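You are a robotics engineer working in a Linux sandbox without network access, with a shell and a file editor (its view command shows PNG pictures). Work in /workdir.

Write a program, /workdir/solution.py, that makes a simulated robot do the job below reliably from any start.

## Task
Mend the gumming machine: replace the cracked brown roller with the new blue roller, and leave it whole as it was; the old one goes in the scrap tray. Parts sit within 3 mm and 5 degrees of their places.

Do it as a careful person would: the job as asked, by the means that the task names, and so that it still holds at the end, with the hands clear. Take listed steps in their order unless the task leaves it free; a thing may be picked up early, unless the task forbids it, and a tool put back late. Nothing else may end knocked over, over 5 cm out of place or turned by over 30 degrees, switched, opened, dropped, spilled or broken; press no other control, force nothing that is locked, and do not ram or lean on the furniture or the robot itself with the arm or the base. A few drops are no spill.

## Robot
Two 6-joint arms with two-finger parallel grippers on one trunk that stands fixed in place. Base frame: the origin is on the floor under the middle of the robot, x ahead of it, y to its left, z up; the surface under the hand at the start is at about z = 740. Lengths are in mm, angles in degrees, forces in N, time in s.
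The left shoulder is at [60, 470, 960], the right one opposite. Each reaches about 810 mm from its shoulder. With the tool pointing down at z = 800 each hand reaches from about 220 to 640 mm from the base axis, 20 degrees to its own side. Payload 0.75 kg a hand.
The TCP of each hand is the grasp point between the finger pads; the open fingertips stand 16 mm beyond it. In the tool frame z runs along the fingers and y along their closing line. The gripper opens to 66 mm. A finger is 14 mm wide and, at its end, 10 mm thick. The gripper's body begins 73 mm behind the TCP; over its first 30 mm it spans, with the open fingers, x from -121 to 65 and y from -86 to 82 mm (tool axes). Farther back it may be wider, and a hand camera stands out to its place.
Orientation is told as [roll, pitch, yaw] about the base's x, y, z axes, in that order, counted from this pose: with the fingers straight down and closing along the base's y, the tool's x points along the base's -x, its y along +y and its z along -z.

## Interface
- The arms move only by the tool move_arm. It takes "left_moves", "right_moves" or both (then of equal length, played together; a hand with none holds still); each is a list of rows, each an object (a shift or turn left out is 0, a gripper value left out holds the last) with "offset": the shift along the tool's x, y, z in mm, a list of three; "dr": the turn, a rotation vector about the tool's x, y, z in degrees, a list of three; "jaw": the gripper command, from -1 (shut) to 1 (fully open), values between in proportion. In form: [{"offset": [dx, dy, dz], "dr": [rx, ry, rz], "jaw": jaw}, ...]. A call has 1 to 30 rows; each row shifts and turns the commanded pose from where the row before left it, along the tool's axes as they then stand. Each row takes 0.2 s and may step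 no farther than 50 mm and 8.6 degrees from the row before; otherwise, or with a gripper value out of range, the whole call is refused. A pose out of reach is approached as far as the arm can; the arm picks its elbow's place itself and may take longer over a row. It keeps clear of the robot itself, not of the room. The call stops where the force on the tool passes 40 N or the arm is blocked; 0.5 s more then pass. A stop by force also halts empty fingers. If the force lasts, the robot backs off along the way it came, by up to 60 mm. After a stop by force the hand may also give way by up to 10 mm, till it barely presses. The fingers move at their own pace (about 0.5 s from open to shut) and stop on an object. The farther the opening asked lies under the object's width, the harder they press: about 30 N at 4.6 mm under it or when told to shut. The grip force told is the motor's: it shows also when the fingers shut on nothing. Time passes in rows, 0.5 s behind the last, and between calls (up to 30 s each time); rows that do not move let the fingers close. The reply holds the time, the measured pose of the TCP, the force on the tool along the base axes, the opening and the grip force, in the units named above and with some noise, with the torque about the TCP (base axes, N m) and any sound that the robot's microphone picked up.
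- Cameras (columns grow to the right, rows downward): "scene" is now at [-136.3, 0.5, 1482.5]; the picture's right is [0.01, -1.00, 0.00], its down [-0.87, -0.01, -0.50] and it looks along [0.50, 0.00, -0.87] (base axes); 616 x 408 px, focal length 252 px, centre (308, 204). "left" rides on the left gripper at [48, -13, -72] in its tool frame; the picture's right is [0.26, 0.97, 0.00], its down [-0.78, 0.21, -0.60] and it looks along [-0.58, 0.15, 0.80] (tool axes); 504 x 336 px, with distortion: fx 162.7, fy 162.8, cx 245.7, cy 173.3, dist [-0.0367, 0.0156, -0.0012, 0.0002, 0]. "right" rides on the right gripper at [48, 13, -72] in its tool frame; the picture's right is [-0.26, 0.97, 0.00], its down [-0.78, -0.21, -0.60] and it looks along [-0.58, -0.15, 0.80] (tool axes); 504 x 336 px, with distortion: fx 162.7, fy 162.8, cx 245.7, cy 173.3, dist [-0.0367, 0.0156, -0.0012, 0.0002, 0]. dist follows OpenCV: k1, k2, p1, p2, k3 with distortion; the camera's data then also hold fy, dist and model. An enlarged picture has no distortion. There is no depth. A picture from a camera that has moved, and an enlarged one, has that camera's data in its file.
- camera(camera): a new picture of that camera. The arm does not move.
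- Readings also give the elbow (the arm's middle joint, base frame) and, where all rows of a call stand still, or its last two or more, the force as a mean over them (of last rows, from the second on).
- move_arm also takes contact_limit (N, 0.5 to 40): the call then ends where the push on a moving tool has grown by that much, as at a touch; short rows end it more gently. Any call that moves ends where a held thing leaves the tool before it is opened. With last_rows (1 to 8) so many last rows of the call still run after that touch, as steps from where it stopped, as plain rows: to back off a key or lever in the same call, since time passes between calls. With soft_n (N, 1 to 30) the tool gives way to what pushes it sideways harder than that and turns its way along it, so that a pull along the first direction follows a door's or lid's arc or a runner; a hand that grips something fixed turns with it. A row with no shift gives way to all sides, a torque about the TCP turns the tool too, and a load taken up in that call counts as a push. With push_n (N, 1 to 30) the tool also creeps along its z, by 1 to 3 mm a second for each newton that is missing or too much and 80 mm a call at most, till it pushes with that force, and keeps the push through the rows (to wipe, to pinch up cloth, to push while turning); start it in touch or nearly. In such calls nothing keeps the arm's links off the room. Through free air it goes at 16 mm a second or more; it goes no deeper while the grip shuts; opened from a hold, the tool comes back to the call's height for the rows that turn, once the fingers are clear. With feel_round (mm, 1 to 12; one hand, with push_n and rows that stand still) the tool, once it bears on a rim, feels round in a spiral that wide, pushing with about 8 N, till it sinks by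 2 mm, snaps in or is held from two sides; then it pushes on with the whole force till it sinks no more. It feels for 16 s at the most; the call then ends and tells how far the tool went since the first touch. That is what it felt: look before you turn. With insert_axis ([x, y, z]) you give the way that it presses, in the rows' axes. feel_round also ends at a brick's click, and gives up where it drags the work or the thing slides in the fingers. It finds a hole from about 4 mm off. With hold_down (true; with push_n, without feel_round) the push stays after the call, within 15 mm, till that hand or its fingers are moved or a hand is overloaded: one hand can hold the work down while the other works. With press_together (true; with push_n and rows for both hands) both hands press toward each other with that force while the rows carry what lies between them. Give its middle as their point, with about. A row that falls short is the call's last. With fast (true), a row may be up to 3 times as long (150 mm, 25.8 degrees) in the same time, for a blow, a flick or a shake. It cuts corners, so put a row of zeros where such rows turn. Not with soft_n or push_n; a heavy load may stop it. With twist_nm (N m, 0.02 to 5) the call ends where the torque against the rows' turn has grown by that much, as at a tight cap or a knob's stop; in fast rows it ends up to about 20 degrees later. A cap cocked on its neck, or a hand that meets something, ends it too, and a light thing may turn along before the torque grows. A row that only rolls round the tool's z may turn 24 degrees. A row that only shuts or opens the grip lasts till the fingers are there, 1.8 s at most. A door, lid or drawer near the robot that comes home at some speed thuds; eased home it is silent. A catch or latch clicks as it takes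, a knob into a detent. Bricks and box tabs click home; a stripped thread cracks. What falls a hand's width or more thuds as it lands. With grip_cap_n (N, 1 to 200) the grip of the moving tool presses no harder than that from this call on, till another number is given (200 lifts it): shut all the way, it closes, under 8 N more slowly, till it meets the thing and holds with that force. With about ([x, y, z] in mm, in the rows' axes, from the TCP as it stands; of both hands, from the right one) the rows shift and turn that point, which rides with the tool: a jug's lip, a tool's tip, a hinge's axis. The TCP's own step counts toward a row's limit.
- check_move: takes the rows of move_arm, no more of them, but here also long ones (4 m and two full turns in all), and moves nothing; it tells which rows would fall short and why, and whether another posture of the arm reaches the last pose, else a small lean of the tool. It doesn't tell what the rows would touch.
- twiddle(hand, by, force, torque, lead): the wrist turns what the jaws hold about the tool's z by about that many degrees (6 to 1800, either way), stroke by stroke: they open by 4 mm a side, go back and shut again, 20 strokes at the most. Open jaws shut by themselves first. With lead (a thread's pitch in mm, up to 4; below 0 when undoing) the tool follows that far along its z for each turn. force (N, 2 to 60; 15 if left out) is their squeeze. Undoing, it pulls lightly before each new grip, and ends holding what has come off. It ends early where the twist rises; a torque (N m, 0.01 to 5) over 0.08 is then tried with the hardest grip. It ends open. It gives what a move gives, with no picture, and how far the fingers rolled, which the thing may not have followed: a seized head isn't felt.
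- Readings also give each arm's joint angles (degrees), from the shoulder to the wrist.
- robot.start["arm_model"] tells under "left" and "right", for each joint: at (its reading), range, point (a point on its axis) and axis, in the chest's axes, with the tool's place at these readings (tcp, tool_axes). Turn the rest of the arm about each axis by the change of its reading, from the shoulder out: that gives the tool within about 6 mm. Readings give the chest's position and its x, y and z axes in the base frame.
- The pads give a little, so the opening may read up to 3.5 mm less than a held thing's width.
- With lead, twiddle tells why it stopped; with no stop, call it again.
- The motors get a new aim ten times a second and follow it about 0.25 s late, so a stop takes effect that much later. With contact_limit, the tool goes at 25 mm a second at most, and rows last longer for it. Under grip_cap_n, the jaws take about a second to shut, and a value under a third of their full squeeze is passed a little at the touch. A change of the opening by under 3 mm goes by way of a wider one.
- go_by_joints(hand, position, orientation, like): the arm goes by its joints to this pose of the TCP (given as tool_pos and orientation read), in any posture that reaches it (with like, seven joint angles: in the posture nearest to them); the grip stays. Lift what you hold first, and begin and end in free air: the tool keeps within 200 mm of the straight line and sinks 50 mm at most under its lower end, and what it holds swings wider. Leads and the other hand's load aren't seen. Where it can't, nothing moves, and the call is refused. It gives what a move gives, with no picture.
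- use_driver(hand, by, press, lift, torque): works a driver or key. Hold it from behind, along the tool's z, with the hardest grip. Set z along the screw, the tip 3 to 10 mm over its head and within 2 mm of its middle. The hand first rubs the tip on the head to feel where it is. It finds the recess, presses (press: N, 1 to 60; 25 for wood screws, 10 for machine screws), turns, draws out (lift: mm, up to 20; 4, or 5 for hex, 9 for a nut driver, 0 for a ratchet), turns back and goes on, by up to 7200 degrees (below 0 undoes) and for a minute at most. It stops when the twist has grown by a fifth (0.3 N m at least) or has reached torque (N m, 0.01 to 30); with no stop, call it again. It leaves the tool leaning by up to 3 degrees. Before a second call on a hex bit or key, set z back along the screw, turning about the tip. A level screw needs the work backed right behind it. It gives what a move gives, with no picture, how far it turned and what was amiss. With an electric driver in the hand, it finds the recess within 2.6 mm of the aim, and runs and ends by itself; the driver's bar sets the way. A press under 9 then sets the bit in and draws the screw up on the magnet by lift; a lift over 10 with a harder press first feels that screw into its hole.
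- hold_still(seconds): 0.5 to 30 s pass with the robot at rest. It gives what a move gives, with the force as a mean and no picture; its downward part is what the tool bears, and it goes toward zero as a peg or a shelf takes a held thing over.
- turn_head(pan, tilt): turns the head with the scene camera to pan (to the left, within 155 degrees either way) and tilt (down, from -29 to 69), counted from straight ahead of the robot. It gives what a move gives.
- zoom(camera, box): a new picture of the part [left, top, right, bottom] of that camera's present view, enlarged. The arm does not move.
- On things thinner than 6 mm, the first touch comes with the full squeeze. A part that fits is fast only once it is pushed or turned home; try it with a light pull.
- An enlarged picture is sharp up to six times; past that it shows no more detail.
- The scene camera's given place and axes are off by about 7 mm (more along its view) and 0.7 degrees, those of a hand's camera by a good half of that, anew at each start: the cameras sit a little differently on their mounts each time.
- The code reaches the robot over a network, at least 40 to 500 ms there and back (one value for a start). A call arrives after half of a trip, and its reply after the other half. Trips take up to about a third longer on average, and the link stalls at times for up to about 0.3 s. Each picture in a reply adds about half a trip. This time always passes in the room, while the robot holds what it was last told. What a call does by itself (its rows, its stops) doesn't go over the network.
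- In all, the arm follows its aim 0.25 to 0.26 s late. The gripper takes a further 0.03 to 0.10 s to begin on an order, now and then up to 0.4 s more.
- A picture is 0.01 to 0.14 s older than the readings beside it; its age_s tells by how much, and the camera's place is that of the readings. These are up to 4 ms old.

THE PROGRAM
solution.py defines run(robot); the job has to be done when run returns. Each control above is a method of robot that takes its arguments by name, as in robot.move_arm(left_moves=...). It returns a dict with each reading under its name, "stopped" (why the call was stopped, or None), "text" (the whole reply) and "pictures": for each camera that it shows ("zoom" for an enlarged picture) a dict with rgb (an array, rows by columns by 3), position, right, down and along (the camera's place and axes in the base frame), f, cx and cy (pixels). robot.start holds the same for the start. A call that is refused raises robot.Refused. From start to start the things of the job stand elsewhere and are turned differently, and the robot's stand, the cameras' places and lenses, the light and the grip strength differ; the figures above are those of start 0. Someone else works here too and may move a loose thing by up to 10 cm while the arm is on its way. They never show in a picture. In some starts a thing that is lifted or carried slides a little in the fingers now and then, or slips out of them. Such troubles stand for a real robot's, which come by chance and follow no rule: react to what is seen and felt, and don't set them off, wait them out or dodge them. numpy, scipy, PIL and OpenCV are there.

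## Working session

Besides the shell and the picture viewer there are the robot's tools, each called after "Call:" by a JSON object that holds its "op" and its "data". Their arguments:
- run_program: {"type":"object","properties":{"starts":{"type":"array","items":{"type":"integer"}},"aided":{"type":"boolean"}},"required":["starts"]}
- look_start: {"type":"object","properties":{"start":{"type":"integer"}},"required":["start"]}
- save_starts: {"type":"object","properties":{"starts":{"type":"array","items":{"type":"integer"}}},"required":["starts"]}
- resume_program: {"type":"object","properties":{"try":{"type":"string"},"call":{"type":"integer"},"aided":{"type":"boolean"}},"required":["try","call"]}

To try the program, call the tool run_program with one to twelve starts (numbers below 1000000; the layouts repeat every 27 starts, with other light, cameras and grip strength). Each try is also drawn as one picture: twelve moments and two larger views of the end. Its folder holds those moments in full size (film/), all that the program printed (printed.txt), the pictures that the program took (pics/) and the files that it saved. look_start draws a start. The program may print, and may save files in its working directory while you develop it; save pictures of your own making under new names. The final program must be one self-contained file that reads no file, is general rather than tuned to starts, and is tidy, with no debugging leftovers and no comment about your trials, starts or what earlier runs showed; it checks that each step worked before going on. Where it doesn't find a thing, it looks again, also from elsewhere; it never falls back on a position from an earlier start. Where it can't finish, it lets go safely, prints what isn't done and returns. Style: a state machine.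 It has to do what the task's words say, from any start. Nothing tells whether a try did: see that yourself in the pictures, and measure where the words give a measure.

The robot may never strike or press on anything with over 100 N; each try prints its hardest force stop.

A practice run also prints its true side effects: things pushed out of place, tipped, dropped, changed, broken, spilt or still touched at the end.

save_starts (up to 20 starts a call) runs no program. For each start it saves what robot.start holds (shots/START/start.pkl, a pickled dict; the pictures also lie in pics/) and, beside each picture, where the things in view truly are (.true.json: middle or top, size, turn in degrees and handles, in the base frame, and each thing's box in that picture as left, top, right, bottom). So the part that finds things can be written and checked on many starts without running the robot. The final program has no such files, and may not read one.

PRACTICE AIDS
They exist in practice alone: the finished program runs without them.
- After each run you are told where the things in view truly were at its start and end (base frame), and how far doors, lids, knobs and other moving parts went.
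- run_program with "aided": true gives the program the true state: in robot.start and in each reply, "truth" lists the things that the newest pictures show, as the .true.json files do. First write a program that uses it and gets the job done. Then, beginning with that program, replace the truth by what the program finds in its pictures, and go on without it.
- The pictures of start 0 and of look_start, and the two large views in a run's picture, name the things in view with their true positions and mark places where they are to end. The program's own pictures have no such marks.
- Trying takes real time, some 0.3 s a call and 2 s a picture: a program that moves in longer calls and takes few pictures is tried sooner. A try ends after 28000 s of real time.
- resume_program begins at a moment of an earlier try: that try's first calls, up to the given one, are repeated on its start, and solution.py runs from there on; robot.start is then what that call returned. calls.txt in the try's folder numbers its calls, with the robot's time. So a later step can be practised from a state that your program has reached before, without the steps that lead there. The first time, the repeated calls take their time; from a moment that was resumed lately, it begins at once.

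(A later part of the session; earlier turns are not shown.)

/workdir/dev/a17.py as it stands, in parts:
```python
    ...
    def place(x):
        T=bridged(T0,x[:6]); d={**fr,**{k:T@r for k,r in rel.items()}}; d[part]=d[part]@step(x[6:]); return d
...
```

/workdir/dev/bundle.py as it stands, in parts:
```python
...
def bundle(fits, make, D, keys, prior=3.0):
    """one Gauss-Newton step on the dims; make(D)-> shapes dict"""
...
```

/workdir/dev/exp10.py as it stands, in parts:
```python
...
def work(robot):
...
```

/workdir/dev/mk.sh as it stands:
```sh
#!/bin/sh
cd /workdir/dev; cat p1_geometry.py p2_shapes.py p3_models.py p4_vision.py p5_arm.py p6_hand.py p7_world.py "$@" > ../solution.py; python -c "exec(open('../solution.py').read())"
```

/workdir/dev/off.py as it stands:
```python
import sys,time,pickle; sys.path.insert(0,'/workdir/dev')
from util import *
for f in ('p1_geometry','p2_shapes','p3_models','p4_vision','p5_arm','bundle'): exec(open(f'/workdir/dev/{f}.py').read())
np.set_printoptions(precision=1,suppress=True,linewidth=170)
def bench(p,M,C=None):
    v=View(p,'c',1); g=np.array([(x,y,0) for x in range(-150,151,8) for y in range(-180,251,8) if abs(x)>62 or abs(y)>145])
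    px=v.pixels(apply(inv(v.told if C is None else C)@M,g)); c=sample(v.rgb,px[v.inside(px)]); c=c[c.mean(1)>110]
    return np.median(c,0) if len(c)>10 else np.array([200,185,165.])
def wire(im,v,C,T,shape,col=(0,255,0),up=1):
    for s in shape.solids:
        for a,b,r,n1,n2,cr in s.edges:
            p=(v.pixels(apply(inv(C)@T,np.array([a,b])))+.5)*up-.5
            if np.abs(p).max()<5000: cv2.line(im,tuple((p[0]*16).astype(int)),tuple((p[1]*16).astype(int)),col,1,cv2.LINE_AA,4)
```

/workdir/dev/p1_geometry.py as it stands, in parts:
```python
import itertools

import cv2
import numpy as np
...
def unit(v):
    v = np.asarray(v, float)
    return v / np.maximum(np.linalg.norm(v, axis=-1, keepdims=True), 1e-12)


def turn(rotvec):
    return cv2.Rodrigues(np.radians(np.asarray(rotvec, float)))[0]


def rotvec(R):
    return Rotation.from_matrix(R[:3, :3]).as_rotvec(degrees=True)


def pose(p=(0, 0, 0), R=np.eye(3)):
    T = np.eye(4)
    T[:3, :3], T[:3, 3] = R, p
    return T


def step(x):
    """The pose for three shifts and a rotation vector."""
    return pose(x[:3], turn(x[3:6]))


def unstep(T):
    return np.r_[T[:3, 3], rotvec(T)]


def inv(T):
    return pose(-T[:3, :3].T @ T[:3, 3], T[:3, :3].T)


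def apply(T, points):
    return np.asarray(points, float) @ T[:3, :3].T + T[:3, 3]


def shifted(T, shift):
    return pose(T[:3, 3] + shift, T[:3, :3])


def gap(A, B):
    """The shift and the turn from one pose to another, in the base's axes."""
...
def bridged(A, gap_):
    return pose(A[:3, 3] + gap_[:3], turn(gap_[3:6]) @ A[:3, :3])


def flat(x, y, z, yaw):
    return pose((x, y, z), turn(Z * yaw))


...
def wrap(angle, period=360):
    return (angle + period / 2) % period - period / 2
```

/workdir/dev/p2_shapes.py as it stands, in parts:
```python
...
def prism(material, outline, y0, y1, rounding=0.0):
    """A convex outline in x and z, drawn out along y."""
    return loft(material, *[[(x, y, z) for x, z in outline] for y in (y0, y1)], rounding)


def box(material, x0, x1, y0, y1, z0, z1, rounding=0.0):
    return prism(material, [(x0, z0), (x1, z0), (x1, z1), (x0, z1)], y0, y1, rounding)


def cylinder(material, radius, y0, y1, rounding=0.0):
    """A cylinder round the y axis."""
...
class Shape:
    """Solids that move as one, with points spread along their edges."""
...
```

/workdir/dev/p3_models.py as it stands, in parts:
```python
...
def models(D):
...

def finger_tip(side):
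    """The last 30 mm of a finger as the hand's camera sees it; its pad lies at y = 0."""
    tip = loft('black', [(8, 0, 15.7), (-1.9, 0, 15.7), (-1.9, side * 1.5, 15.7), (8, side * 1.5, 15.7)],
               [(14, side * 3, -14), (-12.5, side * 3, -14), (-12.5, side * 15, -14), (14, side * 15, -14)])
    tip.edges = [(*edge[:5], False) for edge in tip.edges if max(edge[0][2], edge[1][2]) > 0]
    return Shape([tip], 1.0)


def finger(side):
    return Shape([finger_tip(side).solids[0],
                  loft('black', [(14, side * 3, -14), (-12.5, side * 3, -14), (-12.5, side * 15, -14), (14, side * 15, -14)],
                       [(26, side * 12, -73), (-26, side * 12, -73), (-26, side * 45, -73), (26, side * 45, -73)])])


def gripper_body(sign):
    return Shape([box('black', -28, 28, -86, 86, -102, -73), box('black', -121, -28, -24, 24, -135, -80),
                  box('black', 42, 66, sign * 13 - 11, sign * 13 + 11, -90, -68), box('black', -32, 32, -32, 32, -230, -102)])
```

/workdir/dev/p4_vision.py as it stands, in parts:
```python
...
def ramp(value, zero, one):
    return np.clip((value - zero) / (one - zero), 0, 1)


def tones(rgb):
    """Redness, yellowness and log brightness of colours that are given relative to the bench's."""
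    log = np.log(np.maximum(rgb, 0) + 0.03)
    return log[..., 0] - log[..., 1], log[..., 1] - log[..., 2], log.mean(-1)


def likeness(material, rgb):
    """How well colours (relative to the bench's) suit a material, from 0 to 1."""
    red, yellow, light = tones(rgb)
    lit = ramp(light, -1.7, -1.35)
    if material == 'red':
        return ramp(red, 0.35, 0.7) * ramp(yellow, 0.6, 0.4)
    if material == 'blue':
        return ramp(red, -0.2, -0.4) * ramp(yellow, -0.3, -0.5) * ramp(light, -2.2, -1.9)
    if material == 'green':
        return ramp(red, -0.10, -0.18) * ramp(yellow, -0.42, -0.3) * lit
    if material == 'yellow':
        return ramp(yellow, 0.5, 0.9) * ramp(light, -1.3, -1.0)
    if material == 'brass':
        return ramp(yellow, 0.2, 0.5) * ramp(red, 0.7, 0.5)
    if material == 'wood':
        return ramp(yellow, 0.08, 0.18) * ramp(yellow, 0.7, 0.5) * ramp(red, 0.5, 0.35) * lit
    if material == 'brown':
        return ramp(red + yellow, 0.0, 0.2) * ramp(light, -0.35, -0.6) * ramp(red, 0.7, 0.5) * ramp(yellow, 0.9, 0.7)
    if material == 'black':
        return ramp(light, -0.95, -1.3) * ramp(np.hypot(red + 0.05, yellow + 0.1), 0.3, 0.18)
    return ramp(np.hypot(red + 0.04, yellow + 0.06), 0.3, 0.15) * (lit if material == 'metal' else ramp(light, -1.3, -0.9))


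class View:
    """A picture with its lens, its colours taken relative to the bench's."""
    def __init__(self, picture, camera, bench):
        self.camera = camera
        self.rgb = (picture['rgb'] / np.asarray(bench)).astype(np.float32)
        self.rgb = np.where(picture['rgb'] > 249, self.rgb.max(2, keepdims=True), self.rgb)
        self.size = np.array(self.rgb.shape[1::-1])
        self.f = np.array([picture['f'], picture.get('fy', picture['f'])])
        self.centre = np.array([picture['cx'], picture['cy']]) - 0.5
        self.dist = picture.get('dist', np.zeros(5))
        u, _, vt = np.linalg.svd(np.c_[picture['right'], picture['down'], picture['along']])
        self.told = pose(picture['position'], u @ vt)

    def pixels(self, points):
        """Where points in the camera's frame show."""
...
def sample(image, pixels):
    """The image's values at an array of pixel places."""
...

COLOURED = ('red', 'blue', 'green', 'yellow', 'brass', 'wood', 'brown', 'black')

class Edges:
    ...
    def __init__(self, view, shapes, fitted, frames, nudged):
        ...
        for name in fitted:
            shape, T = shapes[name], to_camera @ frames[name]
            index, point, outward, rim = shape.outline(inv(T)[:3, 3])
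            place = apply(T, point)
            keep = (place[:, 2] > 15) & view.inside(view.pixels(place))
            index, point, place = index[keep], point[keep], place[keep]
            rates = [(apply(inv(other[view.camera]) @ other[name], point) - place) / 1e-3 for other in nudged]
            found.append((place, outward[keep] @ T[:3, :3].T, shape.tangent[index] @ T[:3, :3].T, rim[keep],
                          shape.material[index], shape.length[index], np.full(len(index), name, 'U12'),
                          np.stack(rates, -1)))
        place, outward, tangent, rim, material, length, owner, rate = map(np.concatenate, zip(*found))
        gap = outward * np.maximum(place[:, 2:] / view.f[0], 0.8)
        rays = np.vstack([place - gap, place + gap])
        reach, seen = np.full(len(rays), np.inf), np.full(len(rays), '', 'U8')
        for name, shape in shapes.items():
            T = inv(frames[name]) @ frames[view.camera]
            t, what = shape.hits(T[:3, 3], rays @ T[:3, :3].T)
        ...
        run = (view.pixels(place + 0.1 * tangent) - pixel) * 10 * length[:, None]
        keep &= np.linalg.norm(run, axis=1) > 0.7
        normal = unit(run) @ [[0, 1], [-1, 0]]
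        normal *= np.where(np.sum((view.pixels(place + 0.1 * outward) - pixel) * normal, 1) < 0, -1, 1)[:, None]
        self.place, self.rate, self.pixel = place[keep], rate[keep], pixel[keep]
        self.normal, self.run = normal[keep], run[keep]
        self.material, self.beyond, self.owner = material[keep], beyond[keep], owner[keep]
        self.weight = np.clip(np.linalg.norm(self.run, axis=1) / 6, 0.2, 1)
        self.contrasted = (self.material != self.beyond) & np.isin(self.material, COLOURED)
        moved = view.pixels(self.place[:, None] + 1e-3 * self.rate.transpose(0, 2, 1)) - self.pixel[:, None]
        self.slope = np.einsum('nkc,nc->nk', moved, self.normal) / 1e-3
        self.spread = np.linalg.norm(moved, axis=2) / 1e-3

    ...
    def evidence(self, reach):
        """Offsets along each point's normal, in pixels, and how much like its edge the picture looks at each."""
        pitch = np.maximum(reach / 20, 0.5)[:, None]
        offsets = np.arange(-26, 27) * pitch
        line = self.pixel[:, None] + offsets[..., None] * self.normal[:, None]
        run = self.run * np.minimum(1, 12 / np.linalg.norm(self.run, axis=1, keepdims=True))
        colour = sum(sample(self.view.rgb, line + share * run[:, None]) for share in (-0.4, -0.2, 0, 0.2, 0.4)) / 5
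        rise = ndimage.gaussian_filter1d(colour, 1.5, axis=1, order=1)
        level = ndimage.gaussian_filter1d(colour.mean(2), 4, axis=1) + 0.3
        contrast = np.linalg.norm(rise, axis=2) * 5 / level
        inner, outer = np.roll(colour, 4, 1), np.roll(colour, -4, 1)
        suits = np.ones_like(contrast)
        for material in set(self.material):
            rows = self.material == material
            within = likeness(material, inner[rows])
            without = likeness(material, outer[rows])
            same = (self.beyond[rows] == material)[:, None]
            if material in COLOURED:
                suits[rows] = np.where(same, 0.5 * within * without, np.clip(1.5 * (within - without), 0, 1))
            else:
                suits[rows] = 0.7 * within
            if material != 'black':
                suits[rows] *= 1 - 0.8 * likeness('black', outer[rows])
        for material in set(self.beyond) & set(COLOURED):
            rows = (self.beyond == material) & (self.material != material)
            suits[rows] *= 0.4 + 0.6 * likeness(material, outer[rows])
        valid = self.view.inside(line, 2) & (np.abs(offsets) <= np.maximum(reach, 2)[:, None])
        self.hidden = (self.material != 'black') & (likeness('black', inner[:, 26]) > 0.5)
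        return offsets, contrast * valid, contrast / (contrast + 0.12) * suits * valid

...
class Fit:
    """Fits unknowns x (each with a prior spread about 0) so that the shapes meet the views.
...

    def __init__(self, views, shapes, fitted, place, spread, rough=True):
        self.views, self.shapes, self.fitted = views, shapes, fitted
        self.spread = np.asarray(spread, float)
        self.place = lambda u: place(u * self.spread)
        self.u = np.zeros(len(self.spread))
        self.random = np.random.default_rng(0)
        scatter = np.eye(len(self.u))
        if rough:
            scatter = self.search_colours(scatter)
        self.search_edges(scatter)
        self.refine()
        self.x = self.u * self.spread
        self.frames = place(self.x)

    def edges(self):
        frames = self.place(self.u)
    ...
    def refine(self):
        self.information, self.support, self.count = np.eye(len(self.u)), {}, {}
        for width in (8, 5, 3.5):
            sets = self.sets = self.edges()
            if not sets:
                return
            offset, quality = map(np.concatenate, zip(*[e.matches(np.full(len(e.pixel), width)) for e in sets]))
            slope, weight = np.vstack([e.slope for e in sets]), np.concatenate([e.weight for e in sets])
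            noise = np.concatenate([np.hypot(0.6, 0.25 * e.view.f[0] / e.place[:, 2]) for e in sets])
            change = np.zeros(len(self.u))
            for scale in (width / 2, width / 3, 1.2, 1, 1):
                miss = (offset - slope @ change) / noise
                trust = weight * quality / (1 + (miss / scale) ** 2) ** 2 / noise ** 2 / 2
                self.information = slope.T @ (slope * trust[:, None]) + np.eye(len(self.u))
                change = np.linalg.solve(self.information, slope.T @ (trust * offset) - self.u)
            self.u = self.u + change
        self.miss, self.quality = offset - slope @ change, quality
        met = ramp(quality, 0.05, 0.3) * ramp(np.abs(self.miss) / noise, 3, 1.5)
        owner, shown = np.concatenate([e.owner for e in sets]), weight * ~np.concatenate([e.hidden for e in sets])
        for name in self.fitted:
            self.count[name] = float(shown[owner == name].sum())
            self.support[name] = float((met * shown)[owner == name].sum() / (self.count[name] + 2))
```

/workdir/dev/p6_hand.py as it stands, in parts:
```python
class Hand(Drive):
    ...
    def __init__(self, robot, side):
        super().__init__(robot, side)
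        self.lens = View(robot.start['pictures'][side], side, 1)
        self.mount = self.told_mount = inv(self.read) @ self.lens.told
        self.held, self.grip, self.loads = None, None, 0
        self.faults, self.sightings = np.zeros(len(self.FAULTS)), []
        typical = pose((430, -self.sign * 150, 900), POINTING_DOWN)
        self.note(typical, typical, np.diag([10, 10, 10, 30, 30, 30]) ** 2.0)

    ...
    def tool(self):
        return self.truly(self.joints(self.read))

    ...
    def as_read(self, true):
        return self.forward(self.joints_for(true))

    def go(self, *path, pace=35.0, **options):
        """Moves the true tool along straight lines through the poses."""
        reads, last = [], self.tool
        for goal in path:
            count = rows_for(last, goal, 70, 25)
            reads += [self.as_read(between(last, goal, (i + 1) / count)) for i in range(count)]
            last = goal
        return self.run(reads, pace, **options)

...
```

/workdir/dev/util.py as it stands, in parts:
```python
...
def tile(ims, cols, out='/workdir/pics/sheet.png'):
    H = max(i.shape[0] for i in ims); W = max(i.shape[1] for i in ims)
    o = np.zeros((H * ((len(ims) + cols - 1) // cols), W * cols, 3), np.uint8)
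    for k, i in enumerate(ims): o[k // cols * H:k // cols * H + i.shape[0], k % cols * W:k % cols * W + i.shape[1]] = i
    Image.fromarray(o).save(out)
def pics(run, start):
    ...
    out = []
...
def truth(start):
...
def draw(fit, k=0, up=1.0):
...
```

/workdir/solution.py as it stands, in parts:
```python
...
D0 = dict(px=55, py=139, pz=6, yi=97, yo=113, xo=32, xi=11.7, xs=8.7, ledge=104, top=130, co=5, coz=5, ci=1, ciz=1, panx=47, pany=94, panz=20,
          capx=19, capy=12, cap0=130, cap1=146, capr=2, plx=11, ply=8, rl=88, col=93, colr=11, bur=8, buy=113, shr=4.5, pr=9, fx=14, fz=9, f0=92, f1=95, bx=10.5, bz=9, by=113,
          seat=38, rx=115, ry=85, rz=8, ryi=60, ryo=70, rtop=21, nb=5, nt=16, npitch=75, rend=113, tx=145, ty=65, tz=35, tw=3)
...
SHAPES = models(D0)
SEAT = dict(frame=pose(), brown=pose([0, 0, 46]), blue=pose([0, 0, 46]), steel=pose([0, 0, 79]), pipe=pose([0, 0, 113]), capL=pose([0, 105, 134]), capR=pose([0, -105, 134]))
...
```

View /workdir/pics/sheet.png

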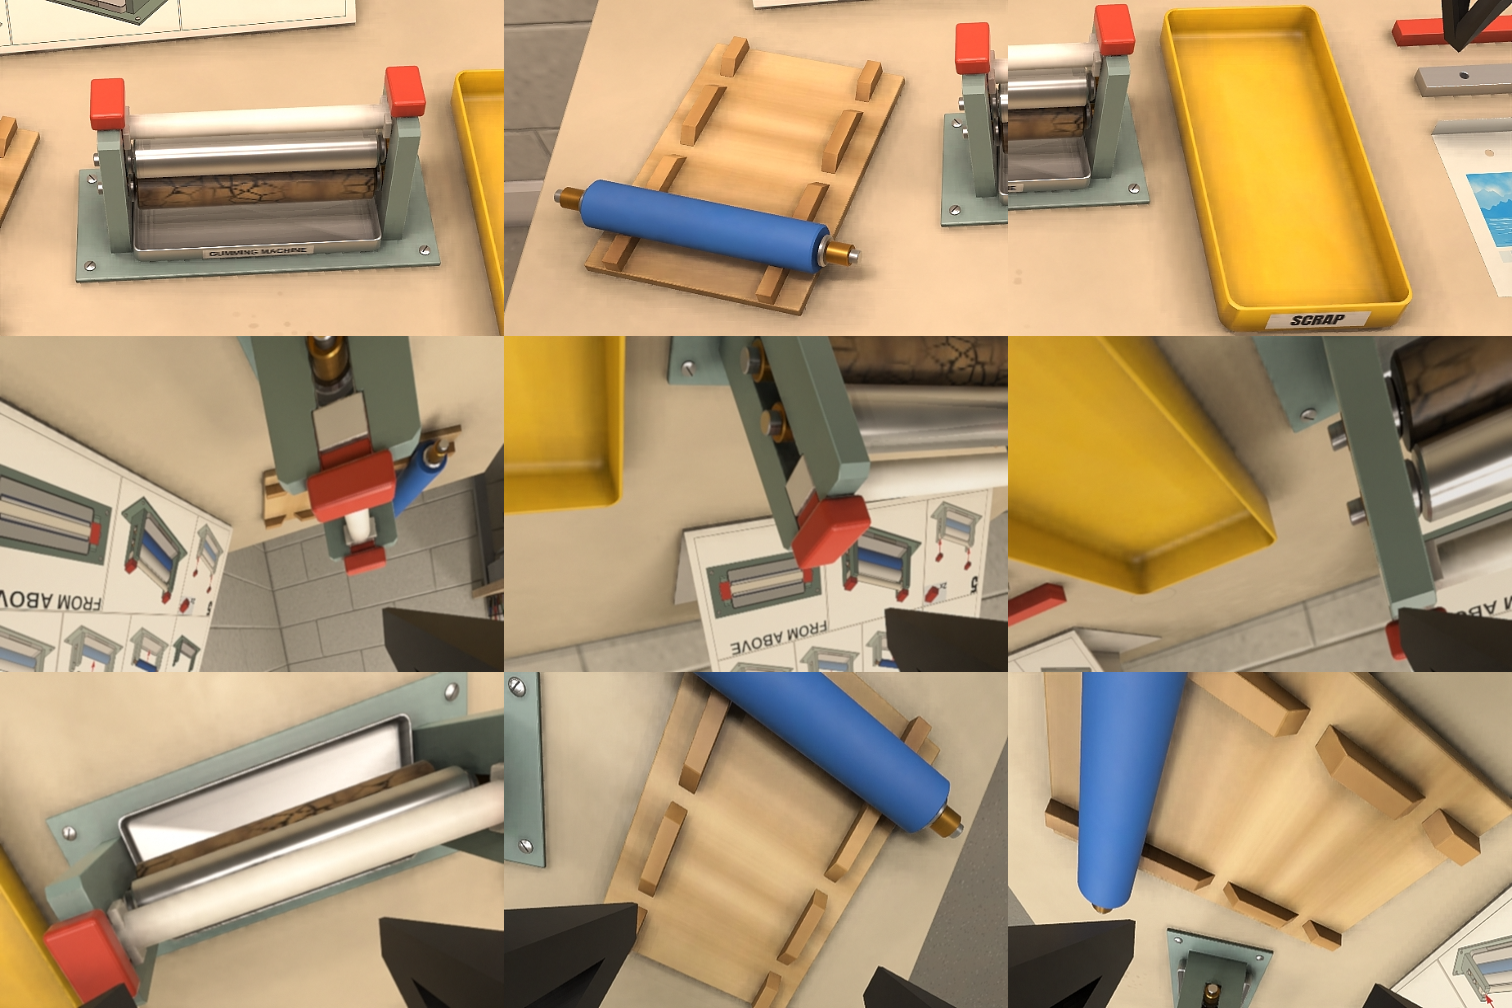

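```bash
cd /workdir/dev; cat > a19.py <<'E'
exec(open('/workdir/dev/off.py').read())
def T_of(t,z=None):
    c=list(t['centre']); 
    if z: c[2]=z
    return flat(*c,t['yaw']+90)
tr=truth(2); M=flat(452,-55,740,0)
W=dict(rest=T_of(tr['roller rest'],740),tray=T_of(tr['scrap tray'],740),blue=T_of(tr['new blue roller']))
P={p['file']:p for p in pics(4,2)}
items=[]
for f,names,sp in (('007_zoom',['rest','blue'],[7,7,9,.7,.7,.7]),('008_zoom',['tray'],[7,7,9,.7,.7,.7]),('037_zoom',['rest','blue'],[15,15,15,5,5,5]),('043_zoom',['rest','blue'],[15,15,15,5,5,5])):
    p=P[f]; v=View(p,'c',bench(p,M)); items.append([v,v.told,names,sp])
D=dict(D0); keys='rz ryi ryo nb nt npitch rend tw'.split()
for it in range(4):
    S=models(D); fits=[]
    for item in items:
        v,C,names,sp=item
        best=None
        for k in range(4 if it==0 else 1):
            C0=C@step(np.random.randn(6)*sp*(k>0)*.7)
            F=Fit([v],{k:S[k] for k in names},names,(lambda C:lambda x:{**W,'c':C@step(x)})(C0),sp if it==0 else [2,2,3,.4,.4,.4],it==0)
            if best is None or sum(F.support.values())>sum(best.support.values()): best=F
        item[1]=best.frames['c']; fits.append(best)
    D,sd=bundle(fits,models,D,keys,2.0); print([F.support for F in fits])
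print(' '.join('%s=%.1f(%.2f)'%(k,D[k],sd[k]) for k in keys))
for F in fits: F.refine()
tile([cv2.resize(draw(F,0,1.5),(756,500)) for F in fits],2)
E
python a19.py
```

```text
[{'rest': 0.6642076220998275, 'blue': 0.7508905406987907}, {'tray': 0.7739341075745017}, {'rest': 0.3814335832301732, 'blue': 0.8004765913957135}, {'rest': 0.48530968014788856, 'blue': 0.8661134242457963}]
[{'rest': 0.656017096526825, 'blue': 0.7489314752548741}, {'tray': 0.7893030988713765}, {'rest': 0.37963254187235673, 'blue': 0.7972158756569894}, {'rest': 0.5028463449012415, 'blue': 0.8714797404410163}]
[{'rest': 0.6710020497480833, 'blue': 0.7472309780945492}, {'tray': 0.7819994117869964}, {'rest': 0.3840045947596675, 'blue': 0.7964078906180521}, {'rest': 0.5187815287426512, 'blue': 0.87068667691044}]
[{'rest': 0.6885802342252705, 'blue': 0.7447106285456371}, {'tray': 0.781919524111688}, {'rest': 0.3893939192351948, 'blue': 0.7955779792396552}, {'rest': 0.5231468518088194, 'blue': 0.867366557276158}]
rz=7.9(0.13) ryi=59.7(0.18) ryo=69.6(0.13) nb=6.3(0.52) nt=16.1(0.16) npitch=75.1(0.23) rend=114.9(0.21) tw=2.3(0.09)
```

View /workdir/pics/sheet.png

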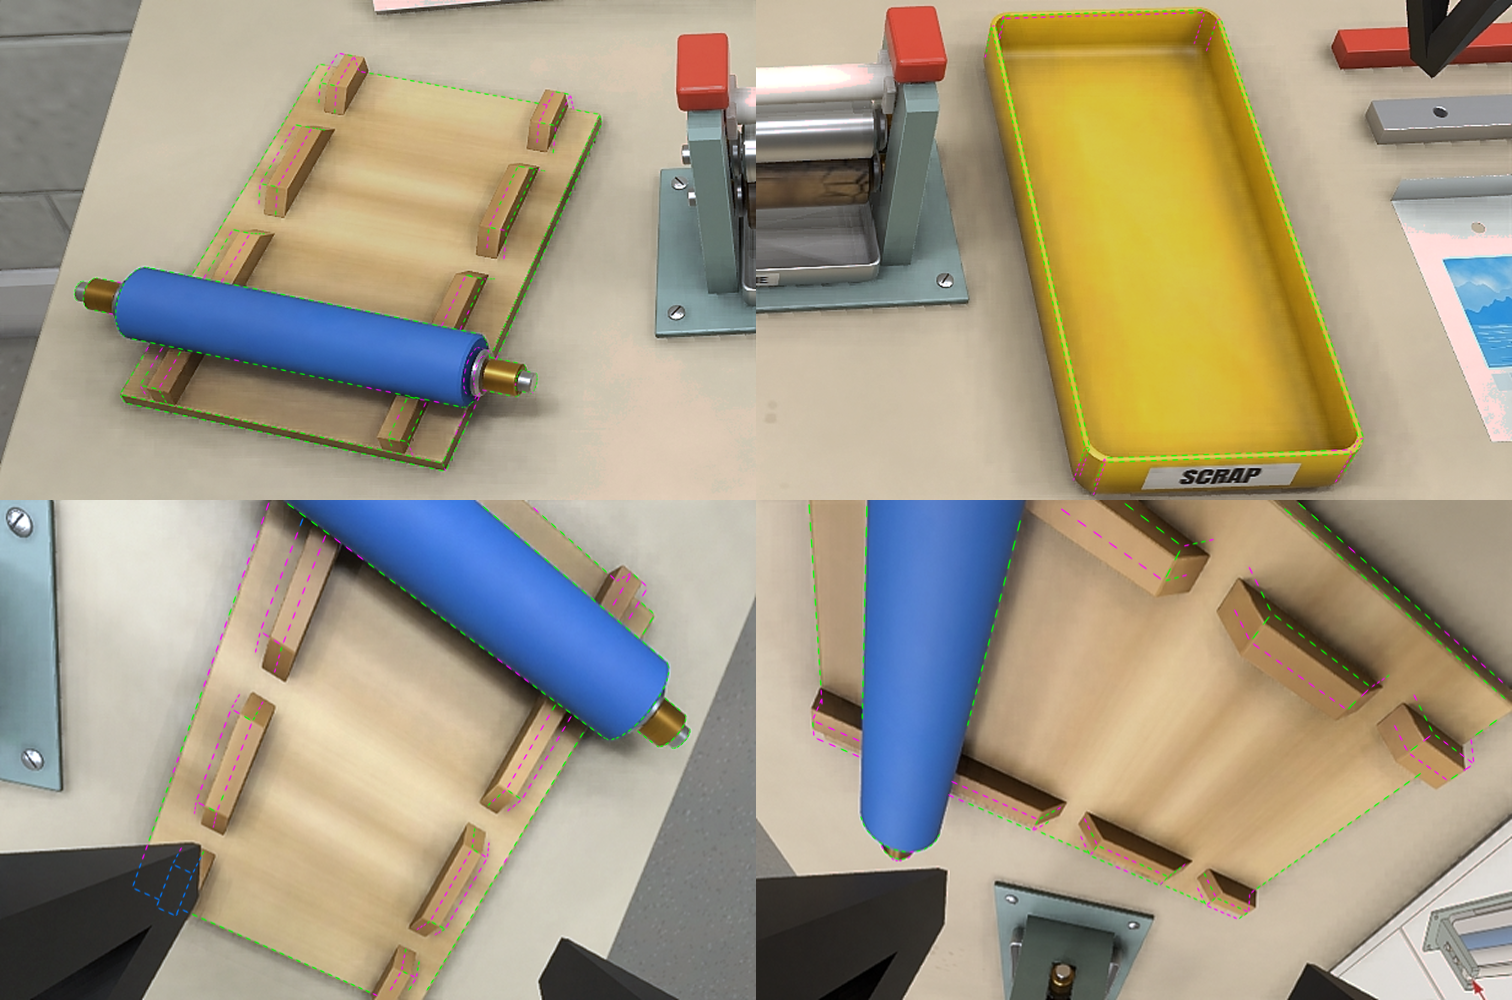

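```bash
cd /workdir/dev; sed -i 's/D=dict(D0); keys=/D=dict(D0,ryi=55,ryo=65,rend=115); keys=/' a19.py; python a19.py | tail -2
cat > a20.py <<'E'
exec(open('/workdir/dev/off.py').read())
np.set_printoptions(precision=2)
for s in (1,3,6,7,9,10,17,18):
    c=truth(s)['steel roller']['centre']; M=flat(c[0],c[1],740,0)
    p=[p for p in pics(5,s) if p['file']=='006_zoom'][0]; b=bench(p,M); v=View(p,'c',b); v.rgb=(p['rgb']/b).astype(np.float32); C=v.told
    names=['frame','brown','steel','pipe','capL','capR']
    F=Fit([v],{k:SHAPES[k] for k in names},names,lambda x:{**{k:M@SEAT[k] for k in names},'c':C@step(x)},[7,7,9,.7,.7,.7]); C=F.frames['c']
    out=[]
    for n,r in (('pipe',9),('steel',15),('brown',18)):
        for a in ((-.7,0,.7) if n=='pipe' else (-.5,0) if n=='steel' else (-.6,)):
            pts=np.array([(a*r*.85,y,a*r*.5) for y in range(-70,71,5)])
            col=np.median(sample(v.rgb,v.pixels(apply(inv(C)@M@SEAT[n],pts))),0); out.append(np.array(tones(col)))
    print(s,b.round(0),*out)
E
python a20.py
```

```text
[{'rest': 0.9224998571693788, 'blue': 0.7461741676066559}, {'tray': 0.781919524111688}, {'rest': 0.6282167455324521, 'blue': 0.7910549073388897}, {'rest': 0.767436190603431, 'blue': 0.8454030969942262}]
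rz=8.1(0.11) ryi=54.3(0.07) ryo=66.2(0.08) nb=4.5(0.36) nt=16.0(0.11) npitch=75.3(0.15) rend=115.0(0.12) tw=2.3(0.09)
1 [172. 166. 150.] [-0.06 -0.1   0.05] [-0.06 -0.11  0.36] [-0.06 -0.1   0.36] [-0.04 -0.09 -0.66] [-0.06 -0.1   0.46] [ 0.15  0.16 -0.79]
3 [160. 147. 125.] [-0.05 -0.08  0.05] [-0.06 -0.11  0.34] [-0.06 -0.1   0.35] [-0.04 -0.05 -0.6 ] [-0.07 -0.16  0.51] [ 0.15  0.21 -0.77]
6 [216. 191. 169.] [-0.06 -0.06  0.04] [-0.11 -0.11  0.26] [-0.12 -0.11  0.26] [-0.05 -0.06 -0.72] [-0.11 -0.12  0.27] [ 0.15  0.19 -0.8 ]
7 [206. 182. 164.] [-0.13 -0.06  0.1 ] [-0.12 -0.1   0.35] [-0.12 -0.1   0.35] [-0.11 -0.03 -0.57] [-0.12 -0.1   0.35] [ 0.07  0.18 -0.73]
9 [250. 185. 143.] [-0.06 -0.09  0.02] [-0.24 -0.12  0.25] [-0.26 -0.12  0.26] [-0.02 -0.04 -0.66] [-0.28 -0.14  0.29] [ 0.13  0.19 -0.76]
10 [154. 142. 124.] [-0.05 -0.08  0.04] [-0.06 -0.11  0.31] [-0.06 -0.11  0.33] [-0.03 -0.05 -0.74] [-0.08 -0.15  0.41] [ 0.16  0.19 -0.83]
17 [191. 177. 144.] [-0.06 -0.09  0.11] [-0.08 -0.13  0.36] [-0.07 -0.12  0.34] [-0.05 -0.05 -0.67] [-0.07 -0.2   0.43] [ 0.15  0.21 -0.77]
18 [173. 168. 148.] [-0.05 -0.09  0.09] [-0.06 -0.12  0.36] [-0.06 -0.11  0.36] [-0.03 -0.06 -0.65] [-0.03 -0.13  0.47] [ 0.16  0.18 -0.77]
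```

```bash
cd /workdir/dev; mkdir -p old; cp p*.py old/; python - <<'E'
s=open('p3_models.py').read()
tail=s[s.index('def finger_tip'):]
head='''

# ---------------------------------------------------------------- the things of the job (each with its length along y)

BOTH = (1, -1)
POST_TOP = 130.0
NOTCHES = (-75, 0, 75)


def machine():
    pan = box('metal', -47, 47, -94, 94, 6, 20)
    pan.edges = []
    solids = [box('green', -55, 55, -139.5, 139.5, 0, 6, 0.8), pan]
    post = [(11.75, 6), (32, 6), (32, POST_TOP - 4), (28, POST_TOP), (12.75, POST_TOP), (11.75, POST_TOP - 1)]
    for end in BOTH:
        solids.append(box('green', -8.75, 8.75, end * 97, end * 113, 6, 38))
        for side in BOTH:
            solids.append(prism('green', [(side * x, z) for x, z in post], end * 97, end * 113))
            solids.append(box('green', side * 8.75, side * 11.75, end * 97, end * 113, 6, 104))
    return Shape(solids)


def roller(material, radius):
    solids = [cylinder(material, radius, -89.5, 89.5, 1.5)]
    for end in BOTH:
        solids += [cylinder('metal', 11.5, end * 89.5, end * 93), cylinder('brass', 8, end * 93, end * 113),
                   cylinder('metal', 5, end * 113, end * 120)]
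    return Shape(solids)


def pipe():
    solids = [cylinder('white', 9, -91.5, 91.5)]
    for end in BOTH:
        solids += [box('white', -14, 14, end * 91.5, end * 95.5, -9, 9), box('white', -11, 11, end * 97, end * 113, -9, 9)]
    return Shape(solids)


def cap():
    return Shape([box('red', -19, 19, -12, 12, -4, 12, 2.5), box('red', -11.3, 11.3, -7, 7, -12, -4)], 3)


def roller_rest():
    solids = [box('wood', -115, 115, -85, 85, 0, 8)]
    for side, end in itertools.product(BOTH, BOTH):
        for block in ((4.5, 70.5, 59, 16), (79.5, 115, 115, 91)):
            solids.append(prism('wood', [(side * x, z) for x, z in zip(block, (8, 8, 21, 21))], end * 54, end * 66))
    return Shape(solids)


def tray():
    solids = [box('yellow', -65, 65, -145, 145, 0, 4)]
    solids[0].edges = []
    for side in BOTH:
        solids += [box('yellow', side * 62.5, side * 65, -137, 137, 4, 35), box('yellow', -57, 57, side * 142.5, side * 145, 4, 35)]
    return Shape(solids)


SHAPES = {'machine': machine(), 'tray': tray(), 'rest': roller_rest(), 'brown roller': roller('brown', 18),
          'blue roller': roller('blue', 18), 'steel roller': roller('metal', 15), 'pipe': pipe(),
          'left cap': cap(), 'right cap': cap()}

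# A part's kind, its place in the machine, its width between the pads, its middle's height over its foot, its weight.
Part = namedtuple('Part', 'kind seat width foot weight')
PARTS = {'brown roller': Part('roller', pose((0, 0, 46)), 36, 18, 2.5),
         'blue roller': Part('roller', pose((0, 0, 46)), 36, 18, 2.5),
         'steel roller': Part('roller', pose((0, 0, 79)), 30, 15, 4.5),
         'pipe': Part('pipe', pose((0, 0, 113)), 18, 9, 0.5),
         'left cap': Part('cap', pose((0, 105, 134)), 38, 12, 0.1),
         'right cap': Part('cap', pose((0, -105, 134)), 38, 12, 0.1)}


def grid(xs, ys, zs):
    return np.array(list(itertools.product(xs, ys, zs)), float)


def marks(name):
    """What tells a thing from afar: materials, each with points that show it and points close by that don't."""
    if name == 'machine':
        return [('red', grid([0], (-105, 105), [140]), grid((-50, 50), (-140, -70, 70, 140), [140])),
                ('green', np.vstack([grid([-32], (-105, 105), (30, 70, 110)), grid([-45], (-127, 127), [6])]),
                 np.vstack([grid([-75], (-120, 0, 120), [0]), grid([-40], (-160, 160), [0])]))]
    if name in ('tray', 'rest'):
        material, x, y, z = ('yellow', 65, 145, 20) if name == 'tray' else ('wood', 115, 85, 8)
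        xs, ys = np.linspace(15 - x, x - 15, 4), np.linspace(15 - y, y - 15, 4)
        return [(material, grid(xs, ys, [z]), np.vstack([grid((-x - 22, x + 22), ys, [z]), grid(xs, (-y - 22, y + 22), [z])]))]
    if PARTS[name].kind == 'cap':
        return [('red', grid((-8, 8), (-3, 3), [4]), np.vstack([grid((-34, 34), [0], [4]), grid((-14, 14), (-28, 28), [4])]))]
    ys, beside = np.linspace(-78, 78, 7), PARTS[name].width * 0.6 + 10
    material = SHAPES[name].solids[0].material.replace('metal', 'white')
    body = (material, grid([0], ys, [0]), np.vstack([grid((-beside, beside), ys, [0]), grid((-3, 3), (-132, 132), [0])]))
    bushes = ('brass', grid([0], (-103, 103), [0]), grid((-22, 22), (-103, 103), [0]))
    return [body] if name == 'pipe' else [body, body, bushes]


'''
open('p3_models.py','w').write(head+tail+'''

FINGERS = {side: finger(side) for side in BOTH}
BODIES = {'left': gripper_body(-1), 'right': gripper_body(1)}
''')
s=open('p1_geometry.py').read()
s=s.replace("import itertools\n","import itertools\nfrom collections import namedtuple\n")
s=s.replace('''def shifted(T, shift):
    return pose(T[:3, 3] + shift, T[:3, :3])
''','''def shifted(T, shift):
    T = T.copy()
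    T[..., :3, 3] += shift
    return T
''')
open('p1_geometry.py','w').write(s)

s=open('p4_vision.py').read()
s=s.replace('''    return ramp(np.hypot(red + 0.04, yellow + 0.06), 0.3, 0.15) * (lit if material == 'metal' else ramp(light, -1.3, -0.9))
''','''    pale = ramp(np.hypot(red + 0.04, yellow + 0.06), 0.3, 0.15)
    if material == 'white':
        return pale * ramp(red + yellow, 0.02, -0.13) * ramp(red, -0.19, -0.13) * ramp(light, -1.3, -0.9)
    return pale * lit
''')
s=s.replace('''        self.rgb = (picture['rgb'] / np.asarray(bench)).astype(np.float32)
        self.rgb = np.where(picture['rgb'] > 249, self.rgb.max(2, keepdims=True), self.rgb)
''','''        rgb = picture['rgb'] / np.asarray(bench)
        glare = (ramp(picture['rgb'].max(2), 240, 254) * ramp(rgb.min(2), 0.9, 1.0) * ramp(rgb[..., 2] / rgb.max(2).clip(0.1), 0.85, 0.95)
                 * ramp(rgb[..., 2], 1.1, 1.25))[..., None]
        self.rgb = ((1 - glare) * rgb + glare * rgb[..., 2:] * (0.84, 0.9, 1)).astype(np.float32)
''')
s=s.replace("COLOURED = ('red', 'blue', 'green', 'yellow', 'brass', 'wood', 'brown', 'black')","COLOURED = ('red', 'blue', 'green', 'yellow', 'brass', 'wood', 'brown', 'black')")
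s=s.replace("self.contrasted = (self.material != self.beyond) & np.isin(self.material, COLOURED)","self.contrasted = (self.material != self.beyond) & (self.material != 'metal')")
s=s.replace('''            else:
                suits[rows] = 0.7 * within
''','''            elif material == 'white':
                suits[rows] = 0.4 * likeness('metal', inner[rows]) + 0.6 * np.clip(1.5 * (within - without), 0, 1)
            else:
                suits[rows] = 0.7 * within
''')
s=s.replace("np.full(len(index), name, 'U12')","np.full(len(index), name, 'U16')")
s=s.replace("def __init__(self, views, shapes, fitted, place, spread, rough=True):","def __init__(self, views, shapes, fitted, place, spread, rough=True, seed=0):")
s=s.replace("default_rng(0)","default_rng(seed)")
s=s.replace('''        self.information, self.support, self.count = np.eye(len(self.u)), {}, {}
''','''        self.information = np.eye(len(self.u))
        self.support, self.count = dict.fromkeys(self.fitted, 0.0), dict.fromkeys(self.fitted, 0.0)
''')
s=s.replace('''        self.frames = place(self.x)
''','''        self.frames = place(self.x)
        self.score = sum(self.support[name] * self.count[name] for name in fitted) / (sum(self.count.values()) + 2)
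''')
open('p4_vision.py','w').write(s)
E
cat > p5_arm.py <<'E'


# ---------------------------------------------------------------- arms

UPPER_ARM, FOREARM, HAND = np.array([59.55, 0, 300]), 300.0, 199.7
POINTING_DOWN = np.diag([-1.0, 1, -1])
STICTION = np.array([0.33, 0.68, 0.52, 0.14, 0.2, 0.33])    # half the band in which each joint stays put
SAG = np.array([0, 0.35, 0.15, 0, 0, 0])                    # where the middle of that band lies
JOLT = np.array([0.1, 0.11, 0.13, 0.16, 0.18, 0.16])        # how far off a joint comes to rest when it has moved
STIFFNESS = np.array([67, 230, 120, 60, 90, 10])            # N m per radian
LEVER = np.array([1, 1, 1, 0.8, 1.2, 1.6])                  # what a degree about each of the tool's axes counts, in mm


class Setback(Exception):
    """A step didn't work."""


class Kinematics:
    def __init__(self, side):
        self.sign = 1 if side == 'right' else -1
        self.shoulder = np.array([60.0, -470 * self.sign, 960])

    def forward(self, q):
        s = self.sign
        upper = turn(Z * s * q[0]) @ turn(Y * q[1])
        fore = upper @ turn(Y * q[2])
        R = fore @ turn(Z * s * q[3]) @ turn(Y * q[4]) @ turn(Z * s * q[5])
        return pose(self.shoulder + upper @ UPPER_ARM + FOREARM * fore[:, 2] + HAND * R[:, 2], R)

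    def wrist(self, T):
        """From the shoulder to the wrist."""
        return T[..., :3, 3] - HAND * T[..., :3, 2] - self.shoulder

    def joints(self, T):
        """The joint angles for a pose, or for each of many."""
        (x, y, z), upper = np.moveaxis(self.wrist(T), -1, 0), np.linalg.norm(UPPER_ARM)
        bend = np.arccos(np.clip((x * x + y * y + z * z - upper ** 2 - FOREARM ** 2) / (2 * upper * FOREARM), -1, 1))
        lift = np.arctan2(np.hypot(x, y), z) - np.arctan2(FOREARM * np.sin(bend), upper + FOREARM * np.cos(bend))
        waist, crank = np.arctan2(y, x), np.arctan2(UPPER_ARM[0], UPPER_ARM[2])
        cw, sw, cf, sf = np.cos(waist), np.sin(waist), np.cos(lift + bend), np.sin(lift + bend)
        fore = np.array([[cw * cf, sw * cf, -sf], [-sw, cw, 0 * cw], [cw * sf, sw * sf, cf]])
        M = np.einsum('ij...,...jk->ik...', fore, T[..., :3, :3])
        roll, pitch, spin = np.arctan2(M[1, 2], M[0, 2]), np.arccos(np.clip(M[2, 2], -1, 1)), np.arctan2(M[2, 1], -M[2, 0])
        return np.degrees(np.stack([self.sign * waist, lift - crank, bend + crank, self.sign * roll, pitch, self.sign * spin], -1))

    def within_reach(self, T, reach=600.0):
        w = self.wrist(T)
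        return shifted(T, -unit(w) * max(0.0, np.linalg.norm(w) - reach))

    def give(self, q):
        """How many degrees each joint yields to a newton along the vertical."""
        levers = np.array([self.forward(q + d)[2, 3] - self.forward(q)[2, 3] for d in np.eye(6) * 0.1]) / np.radians(0.1)
        return np.degrees(levers / 1000 / STIFFNESS)


def rows_for(A, B, shift, angle):
    change = unstep(inv(A) @ B)
    return int(np.ceil(max(np.linalg.norm(change[:3]) / shift, np.linalg.norm(change[3:]) / angle, 0.01)))


def between(A, B, share):
    return pose(A[:3, 3] + share * (B[:3, 3] - A[:3, 3]), A[:3, :3] @ turn(share * rotvec(inv(A) @ B)))


class Drive(Kinematics):
    """Moves one arm to poses as its motors read them, making up for the friction of its joints and for its load."""

    def __init__(self, robot, side):
        super().__init__(side)
        self.robot, self.side, self.heard = robot, side, []
        self.take(robot.start)
        self.aim, self.heading, self.sag, self.band = self.read, np.zeros(6), SAG.copy(), STICTION.copy()
        self.lift = 0.0

    def take(self, reply):
        side = self.side
        self.read = pose(reply[side + '_tool_pos'],
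                         Rotation.from_euler('xyz', reply[side + '_orientation'], degrees=True).as_matrix() @ POINTING_DOWN)
        self.force, self.opening = np.array(reply[side + '_ft_force']), reply[side + '_opening']
        if reply.get('heard'):
            self.heard.append(str(reply['heard']))

    def send(self, aims, opening=None):
        """Plays aims, one to a row where the step allows it."""
        steps, last = [], self.aim
        for aim in aims:
            count = rows_for(last, aim, 48, 8.3)
            steps += [between(last, aim, (i + 1) / count) for i in range(count)]
            last = aim
        for first in range(0, len(steps), 30):
            rows = []
            for aim in steps[first:first + 30]:
                change = unstep(inv(self.aim) @ aim)
                rows.append({'offset': change[:3].tolist(), 'dr': change[3:].tolist()})
                if opening is not None:
                    rows[-1]['jaw'] = float(np.clip(opening / 33 - 1, -1, 1))
                self.aim = aim
            reply = self.robot.move_arm(**{self.side + '_moves': rows})
            self.take(reply)
            if reply['stopped']:
                self.aim, self.heading = self.read, np.zeros(6)
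                raise Setback(reply['stopped'])

    def offset(self, q):
        """How far beyond these joint angles the motors must aim to get there."""
        return self.heading * self.band - self.sag + (self.lift * self.give(q) if self.lift else 0)

    def aim_for(self, q):
        return self.within_reach(self.forward(q + self.offset(q)), 603.5)

    def learn(self, moved, gain):
        """Takes up what the joints that were driven have fallen short by."""
        q = self.joints(self.read)
        miss = np.clip((q + self.offset(q) - self.joints(self.aim)) * moved, -1, 1)
        self.sag = self.sag + gain * miss
        self.band = np.clip(self.band - 0.12 * miss * self.heading, 0.5 * STICTION, 1.7 * STICTION)

    def run(self, path, pace=35.0, opening=None):
        """Goes through free air along straight lines through the poses, by so many mm a row."""
        q, last, aims = self.joints(self.read), self.read, []
        for goal in path:
            count = rows_for(last, goal, pace, pace / 5.5)
            for i in range(count):
                ahead = self.joints(self.within_reach(between(last, goal, (i + 1) / count)))
                moves = np.abs(ahead - q) > JOLT
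                self.heading, q = np.where(moves, np.sign(ahead - q), self.heading), np.where(moves, ahead, q)
                aims.append(self.aim_for(q))
            last = goal
        self.send(aims, opening)
        self.learn(np.abs(self.heading) == 1, 0.5)

    def miss(self, goal):
        return unstep(inv(self.read) @ goal) * LEVER

    def nudge(self, goal, share=0.7, gain=0.2):
        """One small move toward a pose close by, with those joints alone that are worth moving."""
        q, miss = self.joints(self.read), self.miss(goal)
        slope = np.array([unstep(inv(self.read) @ self.forward(q + d)) for d in np.eye(6) * 0.1]).T * 10 * LEVER[:, None]
        noise = np.sum(slope ** 2, 0) * JOLT ** 2
        best, change = np.inf, np.zeros(6)
        for moved in itertools.product((0, 1), repeat=6):
            if any(moved):
                tried = np.linalg.lstsq(slope * moved, miss, rcond=None)[0]
                cost = np.sum((miss - slope @ tried) ** 2) + noise @ moved
                if cost < best:
                    best, change = cost, tried * moved
        self.heading = np.where(change != 0, np.sign(change), 0.5 * np.sign(self.heading))
        self.send([self.aim_for(q + share * change)] * 2)
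        self.learn(change != 0, gain)

    def settle(self, goal, within=1.2, tries=4):
        """Closes in on a pose."""
        for _ in range(tries):
            if np.linalg.norm(self.miss(goal)) < within:
                break
            self.nudge(goal)

    def relax(self, opening=None):
        """Lets the motors aim where the arm is, so that it presses on nothing."""
        self.heading = np.zeros(6)
        self.send([self.aim_for(self.joints(self.read))] * 2, opening)
E
python - <<'E'
s=open('/workdir/dev/p6_hand.py').read()
s=s[:s.index('    def go(self')]+'''    def strain(self, tools):
        """For each true pose: how near it takes the joints to their limits (inf beyond them)."""
        x = self.faults * self.FAULTS
        bare = shifted(tools, -x[12:]) @ inv(step(x[6:12]))
        _, shoulder, elbow, roll, pitch, spin = np.moveaxis(self.joints(bare) - x[:6], -1, 0)
        beyond = (np.linalg.norm(self.wrist(bare), axis=-1) > 601) | (elbow < 30) | (elbow > 160) | (shoulder > 67.5)
        beyond |= (pitch < 20) | (pitch > 120) | (np.abs(roll) > 100) | (np.abs(spin) > 165)
        return np.where(beyond, np.inf, 3 * ramp(elbow, 58, 30) ** 2 + 2 * ramp(pitch, 40, 20) + ramp(np.abs(spin), 120, 165))

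    def go(self, *path, pace=35.0, opening=None):
        """Moves the true tool along straight lines through the poses."""
        reads, last = [], self.tool
        for goal in path:
            count = rows_for(last, goal, 70, 25)
            reads += [self.as_read(between(last, goal, (i + 1) / count)) for i in range(count)]
            last = goal
        self.run(reads, pace, opening)

    def go_exactly(self, goal, within=1.2, tries=4):
        if np.linalg.norm(self.miss(self.as_read(goal))) > 4:
            self.go(goal, pace=12)
        self.settle(self.as_read(goal), within, tries)

    def swing(self, start, goal):
        """The poses from one pose to another, turning about the vertical the way round that the wrist allows."""
        change, M = self.joints(goal) - self.joints(start), goal[:3, :3] @ start[:3, :3].T
        near = self.sign * (change[0] - change[5])
        yaw = near + wrap(np.degrees(np.arctan2(M[1, 0] - M[0, 1], M[0, 0] + M[1, 1])) - near)
        unturned = pose(goal[:3, 3], turn(Z * -yaw) @ goal[:3, :3])
        shares = np.linspace(0, 1, 2 + int(abs(yaw) // 20))[1:]
        return [bridged(between(start, unturned, share), np.r_[0, 0, 0, Z * yaw * share]) for share in shares]

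    def creep(self, goal, most, stride=6.0, until=None):
        """Goes straight up or down to a pose in strides. Against what resists it leans along the vertical alone,
        by `most` newtons more than its load at the most. Tells whether it got there, or heard the sound `until`."""
        way, load = np.sign(goal[2, 3] - self.tool[2, 3]), self.lift
        self.heard = []
        for _ in range(60):
            left = (goal[2, 3] - self.tool[2, 3]) * way
            if left < 1 or until and any(until in sound for sound in self.heard):
                return True
            if (self.lift - load) * way > most:
                break
            ahead = shifted(goal, -Z * way * max(left - stride, 0))
            self.nudge(self.as_read(ahead), 0.9, 0)
            self.lift += way * np.clip(0.4 * ((ahead[2, 3] - self.tool[2, 3]) * way - 0.1 * stride), -3, 2.5)
        return False
'''
s=s.replace("self.held, self.grip, self.loads = None, None, 0","self.held, self.grip, self.loads = None, None, 0")
open('/workdir/dev/p6_hand.py','w').write(s)
E
```

```text
(no output)
```

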